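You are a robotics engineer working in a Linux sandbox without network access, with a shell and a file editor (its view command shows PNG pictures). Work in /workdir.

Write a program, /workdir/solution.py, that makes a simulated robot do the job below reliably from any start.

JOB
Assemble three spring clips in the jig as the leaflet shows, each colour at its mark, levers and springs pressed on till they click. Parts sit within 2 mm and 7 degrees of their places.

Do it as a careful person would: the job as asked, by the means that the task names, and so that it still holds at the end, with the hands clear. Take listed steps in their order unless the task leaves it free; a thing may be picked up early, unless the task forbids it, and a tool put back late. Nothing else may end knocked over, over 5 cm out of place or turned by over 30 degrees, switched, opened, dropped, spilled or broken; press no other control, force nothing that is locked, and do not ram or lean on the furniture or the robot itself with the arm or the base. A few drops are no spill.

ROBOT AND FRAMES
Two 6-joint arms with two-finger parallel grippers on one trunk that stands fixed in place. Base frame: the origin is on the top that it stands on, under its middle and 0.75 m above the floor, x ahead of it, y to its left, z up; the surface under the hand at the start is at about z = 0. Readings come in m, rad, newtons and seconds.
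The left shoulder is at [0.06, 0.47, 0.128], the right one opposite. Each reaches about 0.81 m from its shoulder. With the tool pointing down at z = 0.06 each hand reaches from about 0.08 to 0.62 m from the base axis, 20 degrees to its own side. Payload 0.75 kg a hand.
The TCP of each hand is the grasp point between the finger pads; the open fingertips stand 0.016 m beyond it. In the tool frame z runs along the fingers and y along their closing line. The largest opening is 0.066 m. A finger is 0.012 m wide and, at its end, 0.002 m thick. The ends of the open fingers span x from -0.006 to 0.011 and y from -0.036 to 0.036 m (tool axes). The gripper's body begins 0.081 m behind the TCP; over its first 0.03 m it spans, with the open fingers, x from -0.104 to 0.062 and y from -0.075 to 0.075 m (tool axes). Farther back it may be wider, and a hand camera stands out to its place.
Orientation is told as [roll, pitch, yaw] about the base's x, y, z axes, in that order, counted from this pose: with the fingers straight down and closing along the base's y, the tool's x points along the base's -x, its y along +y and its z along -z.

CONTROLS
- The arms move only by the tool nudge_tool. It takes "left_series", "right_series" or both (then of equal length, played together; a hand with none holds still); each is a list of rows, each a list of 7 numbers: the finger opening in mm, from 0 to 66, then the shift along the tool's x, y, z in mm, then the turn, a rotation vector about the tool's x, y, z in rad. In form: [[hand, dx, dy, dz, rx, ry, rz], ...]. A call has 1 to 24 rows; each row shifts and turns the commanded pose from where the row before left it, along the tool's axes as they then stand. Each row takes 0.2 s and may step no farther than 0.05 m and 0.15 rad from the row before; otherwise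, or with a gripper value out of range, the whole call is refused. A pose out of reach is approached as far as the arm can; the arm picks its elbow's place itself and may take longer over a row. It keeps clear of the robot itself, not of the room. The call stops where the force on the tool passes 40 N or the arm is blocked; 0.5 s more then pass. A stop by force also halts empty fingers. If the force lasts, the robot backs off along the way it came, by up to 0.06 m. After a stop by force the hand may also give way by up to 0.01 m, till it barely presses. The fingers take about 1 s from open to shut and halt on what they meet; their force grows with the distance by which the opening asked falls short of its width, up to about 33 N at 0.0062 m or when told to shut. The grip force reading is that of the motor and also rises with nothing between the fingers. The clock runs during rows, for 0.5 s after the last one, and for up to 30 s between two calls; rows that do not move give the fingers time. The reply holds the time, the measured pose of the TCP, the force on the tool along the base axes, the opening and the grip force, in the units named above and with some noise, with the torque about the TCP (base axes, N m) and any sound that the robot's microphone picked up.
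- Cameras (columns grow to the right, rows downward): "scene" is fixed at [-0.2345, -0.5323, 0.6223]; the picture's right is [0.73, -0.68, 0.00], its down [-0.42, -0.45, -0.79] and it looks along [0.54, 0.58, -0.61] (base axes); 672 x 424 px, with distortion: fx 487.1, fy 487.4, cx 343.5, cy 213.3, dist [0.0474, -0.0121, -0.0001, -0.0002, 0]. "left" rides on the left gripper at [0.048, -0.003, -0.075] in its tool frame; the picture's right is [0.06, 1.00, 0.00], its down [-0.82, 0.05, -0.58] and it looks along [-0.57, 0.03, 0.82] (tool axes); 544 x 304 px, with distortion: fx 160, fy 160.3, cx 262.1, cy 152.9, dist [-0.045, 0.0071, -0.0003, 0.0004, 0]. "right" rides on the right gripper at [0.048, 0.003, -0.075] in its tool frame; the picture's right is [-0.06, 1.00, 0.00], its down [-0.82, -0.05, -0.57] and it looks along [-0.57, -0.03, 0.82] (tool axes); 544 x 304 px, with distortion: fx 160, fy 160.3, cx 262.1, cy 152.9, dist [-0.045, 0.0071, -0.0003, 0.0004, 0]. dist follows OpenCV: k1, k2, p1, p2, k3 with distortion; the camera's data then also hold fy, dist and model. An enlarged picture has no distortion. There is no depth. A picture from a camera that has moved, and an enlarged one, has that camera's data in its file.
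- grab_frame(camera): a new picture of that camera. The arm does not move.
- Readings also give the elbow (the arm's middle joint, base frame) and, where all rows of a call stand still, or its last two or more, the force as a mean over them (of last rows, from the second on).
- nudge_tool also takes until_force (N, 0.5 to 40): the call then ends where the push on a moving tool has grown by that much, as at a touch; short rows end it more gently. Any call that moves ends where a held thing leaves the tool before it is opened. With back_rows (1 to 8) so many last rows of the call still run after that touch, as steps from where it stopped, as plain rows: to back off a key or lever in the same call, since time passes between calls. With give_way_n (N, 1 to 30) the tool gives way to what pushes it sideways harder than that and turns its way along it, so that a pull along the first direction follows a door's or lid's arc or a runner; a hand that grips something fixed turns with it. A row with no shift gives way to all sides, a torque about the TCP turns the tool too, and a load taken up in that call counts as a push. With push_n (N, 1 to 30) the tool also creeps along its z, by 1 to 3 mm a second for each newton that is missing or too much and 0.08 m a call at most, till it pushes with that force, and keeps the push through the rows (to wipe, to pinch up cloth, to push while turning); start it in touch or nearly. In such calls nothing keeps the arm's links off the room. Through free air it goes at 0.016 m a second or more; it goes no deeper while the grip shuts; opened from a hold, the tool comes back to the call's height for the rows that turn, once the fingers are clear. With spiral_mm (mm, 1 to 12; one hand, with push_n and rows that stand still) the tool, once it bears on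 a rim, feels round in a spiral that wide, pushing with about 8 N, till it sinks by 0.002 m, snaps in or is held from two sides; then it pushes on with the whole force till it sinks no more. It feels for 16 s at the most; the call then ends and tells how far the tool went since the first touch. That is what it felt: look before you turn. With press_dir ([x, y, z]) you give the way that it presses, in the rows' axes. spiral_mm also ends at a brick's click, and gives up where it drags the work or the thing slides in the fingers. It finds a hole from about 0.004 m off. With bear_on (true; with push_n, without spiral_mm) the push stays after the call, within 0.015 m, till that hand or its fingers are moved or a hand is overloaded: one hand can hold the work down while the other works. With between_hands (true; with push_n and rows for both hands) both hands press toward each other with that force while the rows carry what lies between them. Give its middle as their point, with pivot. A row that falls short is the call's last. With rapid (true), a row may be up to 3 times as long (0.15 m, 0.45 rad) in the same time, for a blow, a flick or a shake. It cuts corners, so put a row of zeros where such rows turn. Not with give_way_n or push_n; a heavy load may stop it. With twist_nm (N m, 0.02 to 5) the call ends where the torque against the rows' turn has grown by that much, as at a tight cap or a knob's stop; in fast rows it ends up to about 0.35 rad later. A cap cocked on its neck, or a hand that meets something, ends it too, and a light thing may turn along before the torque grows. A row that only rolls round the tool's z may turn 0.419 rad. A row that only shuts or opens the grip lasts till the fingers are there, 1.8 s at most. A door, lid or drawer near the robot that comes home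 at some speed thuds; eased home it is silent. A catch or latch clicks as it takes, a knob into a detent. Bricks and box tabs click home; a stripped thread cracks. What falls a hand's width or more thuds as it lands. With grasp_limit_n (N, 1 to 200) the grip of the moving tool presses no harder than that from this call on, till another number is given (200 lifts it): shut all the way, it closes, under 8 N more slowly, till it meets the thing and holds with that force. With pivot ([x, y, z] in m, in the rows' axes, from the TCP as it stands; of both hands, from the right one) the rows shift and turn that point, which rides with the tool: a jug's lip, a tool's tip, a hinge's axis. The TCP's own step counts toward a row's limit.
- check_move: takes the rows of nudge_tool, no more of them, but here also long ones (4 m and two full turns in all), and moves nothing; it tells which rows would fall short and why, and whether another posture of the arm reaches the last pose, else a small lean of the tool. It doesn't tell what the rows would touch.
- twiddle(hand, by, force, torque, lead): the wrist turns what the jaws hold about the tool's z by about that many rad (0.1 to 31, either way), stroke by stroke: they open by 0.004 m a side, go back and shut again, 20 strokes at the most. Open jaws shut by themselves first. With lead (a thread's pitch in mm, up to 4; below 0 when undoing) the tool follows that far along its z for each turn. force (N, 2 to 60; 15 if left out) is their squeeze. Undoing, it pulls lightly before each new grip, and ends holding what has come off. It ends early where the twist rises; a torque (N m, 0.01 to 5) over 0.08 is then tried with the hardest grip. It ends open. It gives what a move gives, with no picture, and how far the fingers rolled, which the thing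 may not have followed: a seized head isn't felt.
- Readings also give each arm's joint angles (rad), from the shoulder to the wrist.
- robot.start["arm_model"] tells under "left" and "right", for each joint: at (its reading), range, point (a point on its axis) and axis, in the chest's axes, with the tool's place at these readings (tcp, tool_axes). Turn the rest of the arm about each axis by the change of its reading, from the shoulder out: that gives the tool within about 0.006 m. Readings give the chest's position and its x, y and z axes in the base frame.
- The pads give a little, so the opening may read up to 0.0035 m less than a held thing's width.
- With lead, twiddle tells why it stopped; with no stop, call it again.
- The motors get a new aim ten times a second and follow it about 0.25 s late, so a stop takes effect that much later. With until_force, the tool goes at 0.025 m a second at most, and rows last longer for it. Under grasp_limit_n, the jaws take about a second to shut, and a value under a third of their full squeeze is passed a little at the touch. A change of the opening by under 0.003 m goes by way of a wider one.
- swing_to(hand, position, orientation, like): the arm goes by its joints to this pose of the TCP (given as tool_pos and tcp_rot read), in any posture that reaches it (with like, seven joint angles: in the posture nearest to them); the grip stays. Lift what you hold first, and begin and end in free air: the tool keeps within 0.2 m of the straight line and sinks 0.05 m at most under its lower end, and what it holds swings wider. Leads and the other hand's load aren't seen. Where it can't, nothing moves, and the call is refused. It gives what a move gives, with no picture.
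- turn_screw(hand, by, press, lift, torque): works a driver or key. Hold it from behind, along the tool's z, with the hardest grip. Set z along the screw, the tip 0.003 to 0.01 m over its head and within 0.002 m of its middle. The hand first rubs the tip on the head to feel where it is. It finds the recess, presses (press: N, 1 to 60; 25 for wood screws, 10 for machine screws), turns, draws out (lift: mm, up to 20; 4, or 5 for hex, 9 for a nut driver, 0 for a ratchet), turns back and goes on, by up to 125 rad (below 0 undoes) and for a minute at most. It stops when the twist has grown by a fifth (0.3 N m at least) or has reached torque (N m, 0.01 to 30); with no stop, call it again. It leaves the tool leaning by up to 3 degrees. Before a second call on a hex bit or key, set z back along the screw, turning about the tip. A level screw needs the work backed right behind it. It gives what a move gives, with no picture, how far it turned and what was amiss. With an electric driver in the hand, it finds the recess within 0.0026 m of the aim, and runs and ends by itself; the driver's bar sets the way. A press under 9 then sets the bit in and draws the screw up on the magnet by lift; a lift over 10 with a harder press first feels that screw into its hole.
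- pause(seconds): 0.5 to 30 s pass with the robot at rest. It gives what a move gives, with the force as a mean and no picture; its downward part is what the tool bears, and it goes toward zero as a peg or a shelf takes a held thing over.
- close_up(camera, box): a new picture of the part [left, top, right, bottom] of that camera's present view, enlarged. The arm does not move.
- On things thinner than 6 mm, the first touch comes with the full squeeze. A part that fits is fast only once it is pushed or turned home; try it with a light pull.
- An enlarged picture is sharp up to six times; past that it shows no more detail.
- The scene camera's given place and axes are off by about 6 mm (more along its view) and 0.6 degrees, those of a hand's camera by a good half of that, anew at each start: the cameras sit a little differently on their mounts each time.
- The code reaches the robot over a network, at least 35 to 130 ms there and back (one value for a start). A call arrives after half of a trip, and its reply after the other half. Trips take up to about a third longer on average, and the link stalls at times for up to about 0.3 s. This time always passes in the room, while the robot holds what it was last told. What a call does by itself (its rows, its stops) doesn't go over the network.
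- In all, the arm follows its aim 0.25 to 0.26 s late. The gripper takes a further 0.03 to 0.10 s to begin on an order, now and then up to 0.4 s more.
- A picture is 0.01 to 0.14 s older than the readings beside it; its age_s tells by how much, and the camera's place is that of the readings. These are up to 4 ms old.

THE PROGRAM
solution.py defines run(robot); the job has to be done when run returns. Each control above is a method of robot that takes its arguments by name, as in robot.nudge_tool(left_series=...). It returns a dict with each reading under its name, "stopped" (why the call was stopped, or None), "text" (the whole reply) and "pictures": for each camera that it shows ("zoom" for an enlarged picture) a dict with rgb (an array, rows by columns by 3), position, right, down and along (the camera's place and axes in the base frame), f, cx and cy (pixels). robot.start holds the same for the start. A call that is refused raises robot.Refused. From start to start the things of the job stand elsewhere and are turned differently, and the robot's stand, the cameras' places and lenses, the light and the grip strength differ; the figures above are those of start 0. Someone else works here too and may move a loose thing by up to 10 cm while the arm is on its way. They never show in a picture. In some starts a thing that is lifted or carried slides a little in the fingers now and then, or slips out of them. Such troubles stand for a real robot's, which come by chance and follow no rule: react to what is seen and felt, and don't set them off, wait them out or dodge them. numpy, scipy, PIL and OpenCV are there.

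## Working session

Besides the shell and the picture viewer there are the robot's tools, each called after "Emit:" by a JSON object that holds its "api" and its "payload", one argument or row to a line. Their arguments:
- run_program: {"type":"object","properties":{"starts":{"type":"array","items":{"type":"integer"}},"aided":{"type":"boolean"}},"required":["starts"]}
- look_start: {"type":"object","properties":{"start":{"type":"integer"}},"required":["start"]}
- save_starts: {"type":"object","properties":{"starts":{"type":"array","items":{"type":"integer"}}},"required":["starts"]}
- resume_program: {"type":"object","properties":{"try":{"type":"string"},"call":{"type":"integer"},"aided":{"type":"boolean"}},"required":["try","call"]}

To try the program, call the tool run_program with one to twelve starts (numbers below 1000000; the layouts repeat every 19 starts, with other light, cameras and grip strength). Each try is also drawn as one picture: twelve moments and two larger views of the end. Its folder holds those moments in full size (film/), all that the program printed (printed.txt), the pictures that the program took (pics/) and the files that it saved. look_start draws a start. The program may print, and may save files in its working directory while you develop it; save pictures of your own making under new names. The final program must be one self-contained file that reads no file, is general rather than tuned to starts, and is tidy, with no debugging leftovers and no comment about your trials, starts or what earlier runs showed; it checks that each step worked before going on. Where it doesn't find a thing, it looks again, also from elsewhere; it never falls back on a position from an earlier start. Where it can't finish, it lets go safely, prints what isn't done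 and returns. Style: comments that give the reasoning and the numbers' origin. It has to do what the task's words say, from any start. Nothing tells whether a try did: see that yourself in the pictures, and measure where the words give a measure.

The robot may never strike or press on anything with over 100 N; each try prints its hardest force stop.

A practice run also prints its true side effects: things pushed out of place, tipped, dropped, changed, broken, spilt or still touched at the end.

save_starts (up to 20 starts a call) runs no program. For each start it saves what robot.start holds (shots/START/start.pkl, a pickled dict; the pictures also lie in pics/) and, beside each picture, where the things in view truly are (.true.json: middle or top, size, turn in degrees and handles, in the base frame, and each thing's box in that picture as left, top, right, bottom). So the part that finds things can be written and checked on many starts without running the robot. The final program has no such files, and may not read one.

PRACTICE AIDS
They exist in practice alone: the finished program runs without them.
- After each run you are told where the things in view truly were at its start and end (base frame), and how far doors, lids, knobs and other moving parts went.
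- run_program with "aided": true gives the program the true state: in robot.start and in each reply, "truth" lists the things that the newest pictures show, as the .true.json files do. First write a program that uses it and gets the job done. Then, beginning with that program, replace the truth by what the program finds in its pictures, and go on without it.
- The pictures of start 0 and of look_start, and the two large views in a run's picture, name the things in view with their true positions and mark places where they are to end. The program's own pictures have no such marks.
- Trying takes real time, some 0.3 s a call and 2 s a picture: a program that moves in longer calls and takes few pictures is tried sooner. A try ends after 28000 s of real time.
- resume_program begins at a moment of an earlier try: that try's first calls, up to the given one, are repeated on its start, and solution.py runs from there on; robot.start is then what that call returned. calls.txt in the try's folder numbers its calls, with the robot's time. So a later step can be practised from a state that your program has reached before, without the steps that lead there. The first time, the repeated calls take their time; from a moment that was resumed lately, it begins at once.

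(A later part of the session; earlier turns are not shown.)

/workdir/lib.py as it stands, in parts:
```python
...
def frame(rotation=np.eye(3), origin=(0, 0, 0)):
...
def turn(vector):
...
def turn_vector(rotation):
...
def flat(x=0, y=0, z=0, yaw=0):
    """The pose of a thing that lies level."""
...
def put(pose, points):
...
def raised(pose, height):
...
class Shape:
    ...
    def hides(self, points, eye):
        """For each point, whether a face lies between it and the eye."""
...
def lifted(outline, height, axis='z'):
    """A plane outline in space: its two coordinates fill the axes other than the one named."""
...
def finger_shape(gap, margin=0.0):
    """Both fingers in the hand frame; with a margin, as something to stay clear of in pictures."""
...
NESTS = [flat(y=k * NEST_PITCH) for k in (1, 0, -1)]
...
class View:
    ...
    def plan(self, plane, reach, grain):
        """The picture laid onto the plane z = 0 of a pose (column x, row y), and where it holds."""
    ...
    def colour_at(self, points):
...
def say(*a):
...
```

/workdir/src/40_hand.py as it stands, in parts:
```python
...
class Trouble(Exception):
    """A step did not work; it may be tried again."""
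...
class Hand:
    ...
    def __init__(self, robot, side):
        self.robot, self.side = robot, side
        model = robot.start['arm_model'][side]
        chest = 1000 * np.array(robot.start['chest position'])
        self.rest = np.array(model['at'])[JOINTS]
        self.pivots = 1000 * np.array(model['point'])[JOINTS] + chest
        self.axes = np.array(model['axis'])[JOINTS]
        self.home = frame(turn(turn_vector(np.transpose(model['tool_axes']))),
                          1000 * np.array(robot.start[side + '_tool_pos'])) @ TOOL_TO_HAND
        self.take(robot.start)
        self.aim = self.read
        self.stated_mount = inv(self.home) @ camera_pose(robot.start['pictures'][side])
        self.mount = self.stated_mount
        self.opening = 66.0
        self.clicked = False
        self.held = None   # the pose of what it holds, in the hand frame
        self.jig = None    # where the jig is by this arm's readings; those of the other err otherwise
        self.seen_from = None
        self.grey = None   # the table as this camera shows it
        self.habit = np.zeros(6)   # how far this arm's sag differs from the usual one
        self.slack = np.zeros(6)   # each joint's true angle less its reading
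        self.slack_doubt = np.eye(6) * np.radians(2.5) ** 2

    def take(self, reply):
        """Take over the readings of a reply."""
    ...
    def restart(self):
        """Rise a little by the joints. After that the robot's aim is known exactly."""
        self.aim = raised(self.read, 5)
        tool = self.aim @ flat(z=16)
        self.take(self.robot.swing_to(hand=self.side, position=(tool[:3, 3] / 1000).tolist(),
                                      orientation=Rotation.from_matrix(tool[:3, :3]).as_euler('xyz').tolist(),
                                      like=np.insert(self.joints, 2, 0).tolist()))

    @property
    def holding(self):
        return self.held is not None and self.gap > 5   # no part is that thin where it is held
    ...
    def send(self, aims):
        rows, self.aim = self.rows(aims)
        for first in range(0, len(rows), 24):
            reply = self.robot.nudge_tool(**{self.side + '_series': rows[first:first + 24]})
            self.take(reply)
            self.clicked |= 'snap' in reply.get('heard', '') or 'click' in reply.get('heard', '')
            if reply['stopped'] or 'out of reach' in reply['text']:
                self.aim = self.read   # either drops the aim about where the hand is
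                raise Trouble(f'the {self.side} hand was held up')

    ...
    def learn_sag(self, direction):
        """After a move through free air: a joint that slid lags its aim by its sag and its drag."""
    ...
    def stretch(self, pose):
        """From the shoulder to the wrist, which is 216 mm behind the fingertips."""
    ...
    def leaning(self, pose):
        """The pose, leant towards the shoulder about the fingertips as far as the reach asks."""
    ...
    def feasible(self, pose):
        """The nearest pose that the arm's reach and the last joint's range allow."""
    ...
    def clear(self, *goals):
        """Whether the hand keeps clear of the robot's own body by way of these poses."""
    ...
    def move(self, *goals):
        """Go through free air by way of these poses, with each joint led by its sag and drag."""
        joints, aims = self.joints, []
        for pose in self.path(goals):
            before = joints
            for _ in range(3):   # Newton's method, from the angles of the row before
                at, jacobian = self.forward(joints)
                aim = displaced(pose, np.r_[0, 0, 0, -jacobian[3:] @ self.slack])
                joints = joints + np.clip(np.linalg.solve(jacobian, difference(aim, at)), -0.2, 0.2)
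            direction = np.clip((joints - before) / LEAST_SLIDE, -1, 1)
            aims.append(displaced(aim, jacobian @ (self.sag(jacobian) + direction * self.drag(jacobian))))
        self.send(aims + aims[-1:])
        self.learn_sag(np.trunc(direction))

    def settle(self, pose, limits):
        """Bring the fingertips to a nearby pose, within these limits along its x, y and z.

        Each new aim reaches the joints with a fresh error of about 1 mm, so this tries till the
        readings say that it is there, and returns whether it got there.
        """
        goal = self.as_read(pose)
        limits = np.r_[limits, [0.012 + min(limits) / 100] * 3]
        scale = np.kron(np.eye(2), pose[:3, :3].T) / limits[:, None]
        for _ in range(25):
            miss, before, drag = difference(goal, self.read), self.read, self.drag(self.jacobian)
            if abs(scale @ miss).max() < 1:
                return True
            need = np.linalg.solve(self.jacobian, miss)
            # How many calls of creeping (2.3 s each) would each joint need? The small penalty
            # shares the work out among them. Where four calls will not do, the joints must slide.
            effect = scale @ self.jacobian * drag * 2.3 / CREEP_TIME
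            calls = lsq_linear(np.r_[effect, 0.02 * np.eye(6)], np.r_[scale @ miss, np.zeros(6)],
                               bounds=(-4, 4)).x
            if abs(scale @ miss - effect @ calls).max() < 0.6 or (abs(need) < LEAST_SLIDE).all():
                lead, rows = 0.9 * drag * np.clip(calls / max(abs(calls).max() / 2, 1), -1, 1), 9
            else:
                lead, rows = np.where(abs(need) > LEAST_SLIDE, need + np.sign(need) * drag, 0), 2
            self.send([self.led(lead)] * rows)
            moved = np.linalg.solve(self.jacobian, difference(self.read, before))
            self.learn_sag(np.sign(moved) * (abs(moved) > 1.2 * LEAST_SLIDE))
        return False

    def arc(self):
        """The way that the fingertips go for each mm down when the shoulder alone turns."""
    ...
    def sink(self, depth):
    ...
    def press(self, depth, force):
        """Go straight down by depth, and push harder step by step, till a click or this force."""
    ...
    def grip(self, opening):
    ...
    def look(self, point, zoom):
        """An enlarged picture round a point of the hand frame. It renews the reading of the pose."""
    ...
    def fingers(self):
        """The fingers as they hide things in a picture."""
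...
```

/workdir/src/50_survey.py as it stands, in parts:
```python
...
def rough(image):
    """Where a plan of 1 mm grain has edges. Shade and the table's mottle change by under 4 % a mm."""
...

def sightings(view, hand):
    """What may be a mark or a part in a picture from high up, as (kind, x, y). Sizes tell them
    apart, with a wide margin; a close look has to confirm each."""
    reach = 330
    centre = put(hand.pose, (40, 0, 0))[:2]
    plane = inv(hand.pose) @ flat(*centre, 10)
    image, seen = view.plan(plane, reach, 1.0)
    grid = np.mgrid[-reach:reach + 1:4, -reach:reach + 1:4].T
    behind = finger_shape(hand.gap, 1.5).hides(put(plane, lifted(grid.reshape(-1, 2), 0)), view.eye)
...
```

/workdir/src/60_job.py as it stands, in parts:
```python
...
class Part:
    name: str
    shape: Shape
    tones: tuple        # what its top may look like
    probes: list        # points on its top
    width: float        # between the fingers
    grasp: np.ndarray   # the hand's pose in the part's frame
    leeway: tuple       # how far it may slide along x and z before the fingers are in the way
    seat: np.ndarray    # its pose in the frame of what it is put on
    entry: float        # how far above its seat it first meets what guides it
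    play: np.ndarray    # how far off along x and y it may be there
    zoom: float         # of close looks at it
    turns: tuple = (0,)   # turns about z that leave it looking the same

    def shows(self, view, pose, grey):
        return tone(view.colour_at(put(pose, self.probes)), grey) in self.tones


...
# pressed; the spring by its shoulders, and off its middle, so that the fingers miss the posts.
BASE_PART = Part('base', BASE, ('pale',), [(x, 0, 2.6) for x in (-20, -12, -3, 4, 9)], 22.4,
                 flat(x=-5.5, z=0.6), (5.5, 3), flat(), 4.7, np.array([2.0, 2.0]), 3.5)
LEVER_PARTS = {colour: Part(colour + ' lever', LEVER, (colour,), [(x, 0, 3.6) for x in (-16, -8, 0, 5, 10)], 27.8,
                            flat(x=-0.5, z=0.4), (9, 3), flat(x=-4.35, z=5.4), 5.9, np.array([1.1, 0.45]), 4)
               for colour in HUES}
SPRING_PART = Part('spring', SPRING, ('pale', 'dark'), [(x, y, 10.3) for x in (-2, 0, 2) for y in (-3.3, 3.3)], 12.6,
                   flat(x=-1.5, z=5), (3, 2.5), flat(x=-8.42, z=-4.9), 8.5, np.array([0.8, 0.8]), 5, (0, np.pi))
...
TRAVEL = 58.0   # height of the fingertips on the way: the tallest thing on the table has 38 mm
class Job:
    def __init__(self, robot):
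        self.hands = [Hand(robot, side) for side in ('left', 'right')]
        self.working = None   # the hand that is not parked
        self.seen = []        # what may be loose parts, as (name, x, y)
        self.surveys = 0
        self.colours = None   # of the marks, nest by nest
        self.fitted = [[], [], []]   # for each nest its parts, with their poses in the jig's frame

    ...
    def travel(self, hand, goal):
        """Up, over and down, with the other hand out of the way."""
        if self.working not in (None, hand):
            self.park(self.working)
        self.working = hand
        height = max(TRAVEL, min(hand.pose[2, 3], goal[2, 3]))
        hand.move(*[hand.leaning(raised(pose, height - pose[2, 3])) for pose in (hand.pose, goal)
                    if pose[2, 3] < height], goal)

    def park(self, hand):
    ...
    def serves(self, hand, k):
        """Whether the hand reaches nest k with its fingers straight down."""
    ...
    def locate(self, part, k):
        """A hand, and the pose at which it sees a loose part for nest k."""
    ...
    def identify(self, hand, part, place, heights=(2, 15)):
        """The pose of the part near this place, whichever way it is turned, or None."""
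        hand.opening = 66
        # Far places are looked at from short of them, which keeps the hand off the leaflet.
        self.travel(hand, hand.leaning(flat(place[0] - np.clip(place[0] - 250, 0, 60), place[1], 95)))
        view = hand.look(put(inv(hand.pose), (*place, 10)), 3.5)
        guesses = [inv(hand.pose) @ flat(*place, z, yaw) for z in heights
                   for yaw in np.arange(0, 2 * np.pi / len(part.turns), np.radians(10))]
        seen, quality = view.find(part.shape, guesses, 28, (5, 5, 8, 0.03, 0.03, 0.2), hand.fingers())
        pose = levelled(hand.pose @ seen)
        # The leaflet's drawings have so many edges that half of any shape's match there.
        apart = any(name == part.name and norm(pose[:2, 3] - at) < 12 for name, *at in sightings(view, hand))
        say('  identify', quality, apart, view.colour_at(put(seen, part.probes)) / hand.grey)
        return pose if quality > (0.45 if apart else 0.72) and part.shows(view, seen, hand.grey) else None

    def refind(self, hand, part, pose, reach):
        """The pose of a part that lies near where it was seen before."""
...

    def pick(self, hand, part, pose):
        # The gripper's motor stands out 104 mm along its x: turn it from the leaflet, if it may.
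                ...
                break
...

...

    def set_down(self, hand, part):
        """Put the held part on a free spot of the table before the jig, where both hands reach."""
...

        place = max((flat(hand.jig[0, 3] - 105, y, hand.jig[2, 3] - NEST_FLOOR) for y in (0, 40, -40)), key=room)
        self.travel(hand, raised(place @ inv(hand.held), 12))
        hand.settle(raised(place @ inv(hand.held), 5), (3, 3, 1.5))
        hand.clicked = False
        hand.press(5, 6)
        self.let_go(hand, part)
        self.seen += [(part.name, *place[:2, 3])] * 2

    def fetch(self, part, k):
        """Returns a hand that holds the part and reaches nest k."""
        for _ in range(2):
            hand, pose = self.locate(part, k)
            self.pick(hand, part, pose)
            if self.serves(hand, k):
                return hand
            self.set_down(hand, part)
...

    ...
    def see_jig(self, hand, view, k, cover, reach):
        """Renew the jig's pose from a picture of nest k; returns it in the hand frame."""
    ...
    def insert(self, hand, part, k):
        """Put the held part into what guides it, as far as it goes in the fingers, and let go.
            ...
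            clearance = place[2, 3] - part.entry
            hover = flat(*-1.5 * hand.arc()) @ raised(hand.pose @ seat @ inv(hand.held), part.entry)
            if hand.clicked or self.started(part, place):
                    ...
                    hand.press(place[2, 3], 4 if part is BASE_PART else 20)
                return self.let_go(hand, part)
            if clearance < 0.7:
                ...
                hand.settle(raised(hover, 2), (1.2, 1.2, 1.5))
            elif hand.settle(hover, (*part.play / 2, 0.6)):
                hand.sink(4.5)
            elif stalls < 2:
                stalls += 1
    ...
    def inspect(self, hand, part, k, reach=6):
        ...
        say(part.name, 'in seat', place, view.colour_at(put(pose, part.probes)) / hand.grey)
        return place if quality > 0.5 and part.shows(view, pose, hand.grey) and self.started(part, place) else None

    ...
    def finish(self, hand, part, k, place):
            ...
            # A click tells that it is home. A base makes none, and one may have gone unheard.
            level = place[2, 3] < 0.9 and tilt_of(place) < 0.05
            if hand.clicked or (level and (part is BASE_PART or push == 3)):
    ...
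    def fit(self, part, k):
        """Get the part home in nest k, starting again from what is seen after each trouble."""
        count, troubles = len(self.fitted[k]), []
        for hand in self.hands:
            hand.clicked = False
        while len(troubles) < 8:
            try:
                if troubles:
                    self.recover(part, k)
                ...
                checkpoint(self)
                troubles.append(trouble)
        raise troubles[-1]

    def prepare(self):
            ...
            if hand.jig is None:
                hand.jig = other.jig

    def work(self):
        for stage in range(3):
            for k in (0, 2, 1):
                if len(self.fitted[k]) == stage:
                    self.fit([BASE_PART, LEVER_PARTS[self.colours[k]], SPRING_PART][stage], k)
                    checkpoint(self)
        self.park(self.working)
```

```bash
cd /workdir && cp -r src src_v2 && python3 - <<'E'
import re
def sub(path, old, new, count=1):
    s=open(path).read(); assert s.count(old)>=1, (path, old); open(path,'w').write(s.replace(old,new,count))
H='src/40_hand.py'; J='src/60_job.py'; S='src/50_survey.py'
sub(H,'''        self.aim = self.read
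        self.stated_mount''','''        self.aim = self.read
        self.astray = True   # whether the robot's own aim may differ from that one
        self.stated_mount''')
sub(H,'''        self.aim = raised(self.read, 5)
        tool = self.aim @ flat(z=16)
        self.take(self.robot.swing_to(hand=self.side, position=(tool[:3, 3] / 1000).tolist(),
                                      orientation=Rotation.from_matrix(tool[:3, :3]).as_euler('xyz').tolist(),
                                      like=np.insert(self.joints, 2, 0).tolist()))
''','''        aim = raised(self.read, 5)
        with contextlib.suppress(self.robot.Refused):
            self.take(self.robot.swing_to(
                hand=self.side, position=(put(aim, (0, 0, 16)) / 1000).tolist(),
                orientation=Rotation.from_matrix(aim[:3, :3]).as_euler('xyz').tolist(),
                like=np.insert(self.joints, 2, 0).tolist()))
            self.aim, self.astray = aim, False
''')
sub(H,'''                self.aim = self.read   # either drops the aim about where the hand is
''','''                self.aim, self.astray = self.read, True   # either leaves the aim near the hand
''')
sub(H,'''        self.send(aims + aims[-1:])
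        self.learn_sag(np.trunc(direction))
''','''        self.send(aims + aims[-1:])
        if not self.astray:
            self.learn_sag(np.trunc(direction))
''')
sub(H,'''        """Bring the fingertips to a nearby pose, within these limits along its x, y and z.
''','''        """Bring the fingertips to a nearby pose, within these limits along its x, y and the arc.
''')
sub(H,'''        scale = np.kron(np.eye(2), pose[:3, :3].T) / limits[:, None]''','''        scale = np.kron(np.eye(2), inv(np.c_[pose[:3, :2], self.arc()])) / limits[:, None]''')
sub(S,'''def sightings(view, hand):''','''def clutter(view, hand, shape, pose):
    """The share of edges in a ring of 15 mm round a thing."""
    reach = int(abs(shape.edges).max()) + 17
    image, ring = view.plan(pose, reach, 1.0)
    grid = np.mgrid[-reach:reach + 1, -reach:reach + 1].T
    ring &= abs(norm(grid, axis=2) - reach + 7.5) < 7.5
    ring[ring] = ~finger_shape(hand.gap, 2).hides(put(pose, lifted(grid[ring], 0)), view.eye)
    return rough(image)[ring].sum() / max(ring.sum(), 1)


def sightings(view, hand):''')

sub(J,'''    width: float        # between the fingers
''','''    chance: float       # how readily its edges match by chance among other edges
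    length: float
    width: float        # between the fingers
''')
sub(J,'''(-20, -12, -3, 4, 9)], 22.4,''','''(-20, -12, -3, 4, 9)], 0.7, 50, 22.4,''')
sub(J,'''(-16, -8, 0, 5, 10)], 27.8,''','''(-16, -8, 0, 5, 10)], 0.9, 36, 27.8,''')
sub(J,'''for y in (-3.3, 3.3)], 12.6,''','''for y in (-3.3, 3.3)], 1.5, 7.7, 12.6,''')
sub(J,'''        self.surveys = 0
''','''        self.surveys = 0
        self.troubles = []    # with the part now in hand
''')
sub(J,'''        self.working = hand
        height = max(TRAVEL''','''        self.working = hand
        if hand.astray:
            hand.restart()
        height = max(TRAVEL''')
sub(J,'''        self.travel(hand, hand.leaning(flat(place[0] - np.clip(place[0] - 250, 0, 60), place[1], 95)))
''','''        self.travel(hand, hand.leaning(flat(place[0] - np.clip(place[0] - 250, 0, 60), place[1], 95)))
''')
sub(J,'''        # The leaflet's drawings have so many edges that half of any shape's match there.
        apart = any(name == part.name and norm(pose[:2, 3] - at) < 12 for name, *at in sightings(view, hand))
        say('  identify', quality, apart, view.colour_at(put(seen, part.probes)) / hand.grey)
        return pose if quality > (0.45 if apart else 0.72) and part.shows(view, seen, hand.grey) else None
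''','''        # Among many edges, as on the leaflet's drawings, much of any shape matches.
        doubt = 0.45 + part.chance * clutter(view, hand, part.shape, seen)
        say('  identify', quality, doubt, view.colour_at(put(seen, part.probes)) / hand.grey)
        return pose if quality > doubt and part.shows(view, seen, hand.grey) else None
''')
s=open(J).read()
a=s.index('    def pick(self'); b=s.index('    def set_down')
s=s[:a]+'''    def choose_grasp(self, hand, part, pose):
        """The turn about z and the pitch of a grasp that keeps the hand off the robot's body.

        Close to the shoulder the usual one does not. The margin is for the errors of sight and
        of the aim, and grows with each trouble.
        """
        inward = (hand.pivots[1] - pose[:3, 3]) * (1, 1, 0)
        worst = flat(*inward / norm(inward) * (6 + 2 * len(self.troubles))) @ pose
        for yaw, pitch in ((0, 0), (0, 0.1), (0, 0.2), (1, 0), (-1, 0), (0, 0.4), (1, 0.3), (-1, 0.3)):
            goal = worst @ part.hold(yaw, pitch)
            if hand.clear(hand.feasible(raised(goal, 45)), hand.feasible(goal)):
                return yaw, pitch
        raise Trouble(f'the {part.name} lies too close to the robot')

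    def pick(self, hand, part, pose):
        # The gripper's motor stands out 104 mm along its x: turn it from the leaflet, if it may.
        pose = max((pose @ flat(yaw=yaw) for yaw in part.turns),
                   key=lambda pose: pose[0, 0] * (330 - pose[0, 3]))
        quarters, pitch = self.choose_grasp(hand, part, pose)
        say('grasp', quarters, pitch)
        grasp, width = part.hold(quarters, pitch), part.length if quarters else part.width
        hand.opening = width + 12
        self.travel(hand, hand.feasible(raised(pose @ grasp, 30)))
        for _ in range(3):   # come down only from straight above, or a finger lands on the part
            pose = self.refind(hand, part, pose, 14)
            above = hand.feasible(raised(pose @ grasp, 26))
            if norm((above - hand.pose)[:2, 3]) < 5:
                break
            hand.move(above)
        hand.move(*[hand.feasible(raised(pose @ grasp, height)) for height in (16, 8)])
        for reach in (5, 3, 3, 3, 3):
            pose = self.refind(hand, part, pose, reach)
            goal = hand.feasible(pose @ grasp)
            if (abs(put(inv(goal), hand.pose[:3, 3])) < (1.2, 1.5, 0.9)).all():
                break
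            hand.settle(goal, (0.8, 1.0, 0.5))
        if (abs(put(inv(goal), hand.pose[:3, 3])) > (2.5, 3, 1.8)).any():
            raise Trouble(f'the hand does not get to the {part.name}')
        hand.grip(0)
        if abs(hand.gap - width + 1) > 3:   # the pads give by about 1 mm
            self.let_go(hand, width)
            raise Trouble(f'the {part.name} was not caught right')
        # The pads have centred it and turned it square.
        square = flat(yaw=quarters * np.pi / 2)
        held = inv(hand.pose) @ pose @ square
        hand.held = frame(turn(turn_vector(held[:3, :3]) * (0, 1, 0)), held[:3, 3] * (1, 0, 1)) @ inv(square)
        say('held', hand.held, hand.gap)
        hand.move(hand.leaning(raised(hand.pose, 20)))

    def let_go(self, hand, width):
        hand.grip(width + 6)
        hand.held = None
        hand.move(hand.leaning(raised(hand.pose, 22)))

'''+s[b:]
open(J,'w').write(s)
sub(J,'''    def shows(self, view''','''    def hold(self, quarters, pitch):
        """The hand's pose in the part's frame, turned by quarters and pitched from the usual one."""
        level = flat(z=self.grasp[2, 3], yaw=quarters * np.pi / 2) if quarters else self.grasp
        return level @ frame(turn([0, pitch, 0]))

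    def shows(self, view''')
sub(J,'''        self.travel(hand, raised(place @ inv(hand.held), 12))
        hand.settle(raised(place @ inv(hand.held), 5), (3, 3, 1.5))
        hand.clicked = False
        hand.press(5, 6)
        self.let_go(hand, part)
''','''        goal = hand.feasible(place @ inv(hand.held))
        self.travel(hand, raised(goal, 12))
        hand.settle(raised(goal, 5), (3, 3, 1.5))
        hand.clicked = False
        hand.press(5, 6)
        self.let_go(hand, hand.gap + 1)
''')
sub(J,'''        for _ in range(2):
            hand, pose = self.locate(part, k)
            self.pick(hand, part, pose)
            if self.serves(hand, k):
''','''        for _ in range(3):
            hand, pose = self.locate(part, k)
            self.pick(hand, part, pose)
            if self.serves(hand, k) and norm(turn_vector(hand.held[:3, :3])) < 0.3:
''')
sub(J,'''            hover = flat(*-1.5 * hand.arc())''','''            hover = flat(*-1.8 * hand.arc())''')
sub(J,'''(*part.play / 2, 0.6)):
                hand.sink(4.5)
            elif stalls < 2:''','''(*part.play / 2, 0.9)):
                hand.sink(4.8)
            elif stalls < 4:''')
sub(J,'''                return self.let_go(hand, part)''','''                return self.let_go(hand, part.width)''')
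sub(J,'''quality > 0.5 and part.shows(view, pose''','''quality > 0.55 and part.shows(view, pose''')
sub(J,'''level = place[2, 3] < 0.9 and''','''level = -1.5 < place[2, 3] < 0.9 and''')
sub(J,'''        count, troubles = len(self.fitted[k]), []
''','''        count, self.troubles = len(self.fitted[k]), []
''')
sub(J,'''        while len(troubles) < 8:
            try:
                if troubles:''','''        while len(self.troubles) < 8:
            try:
                if self.troubles:''')
sub(J,'''                troubles.append(trouble)
        raise troubles[-1]''','''                self.troubles.append(trouble)
        raise self.troubles[-1]''')
sub(J,'''        for hand in self.hands:
            hand.restart()
        for hand in self.hands:
            self.park(hand)''','''        for hand in self.hands:
            self.park(hand)''')
sub(J,'''                hand.jig = other.jig
''','''                hand.jig = other.jig
        # A nearer look teaches each arm how it leans, which may be 6 degrees, before it grasps.
        for hand in sorted(self.hands, key=lambda hand: hand is not self.working):
            k = min(range(3), key=lambda k: hand.stretch(hand.jig @ NESTS[k]))
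            self.travel(hand, hand.leaning(raised(hand.jig @ NESTS[k], 90)))
            view = hand.look(put(inv(hand.pose) @ hand.jig @ NESTS[k], (-8, 0, 0)), 2)
            with contextlib.suppress(Trouble):
                self.see_jig(hand, view, k, hand.fingers(), 40)
''')
E
./build.sh exp.py && echo ok
```

```text
ok
```

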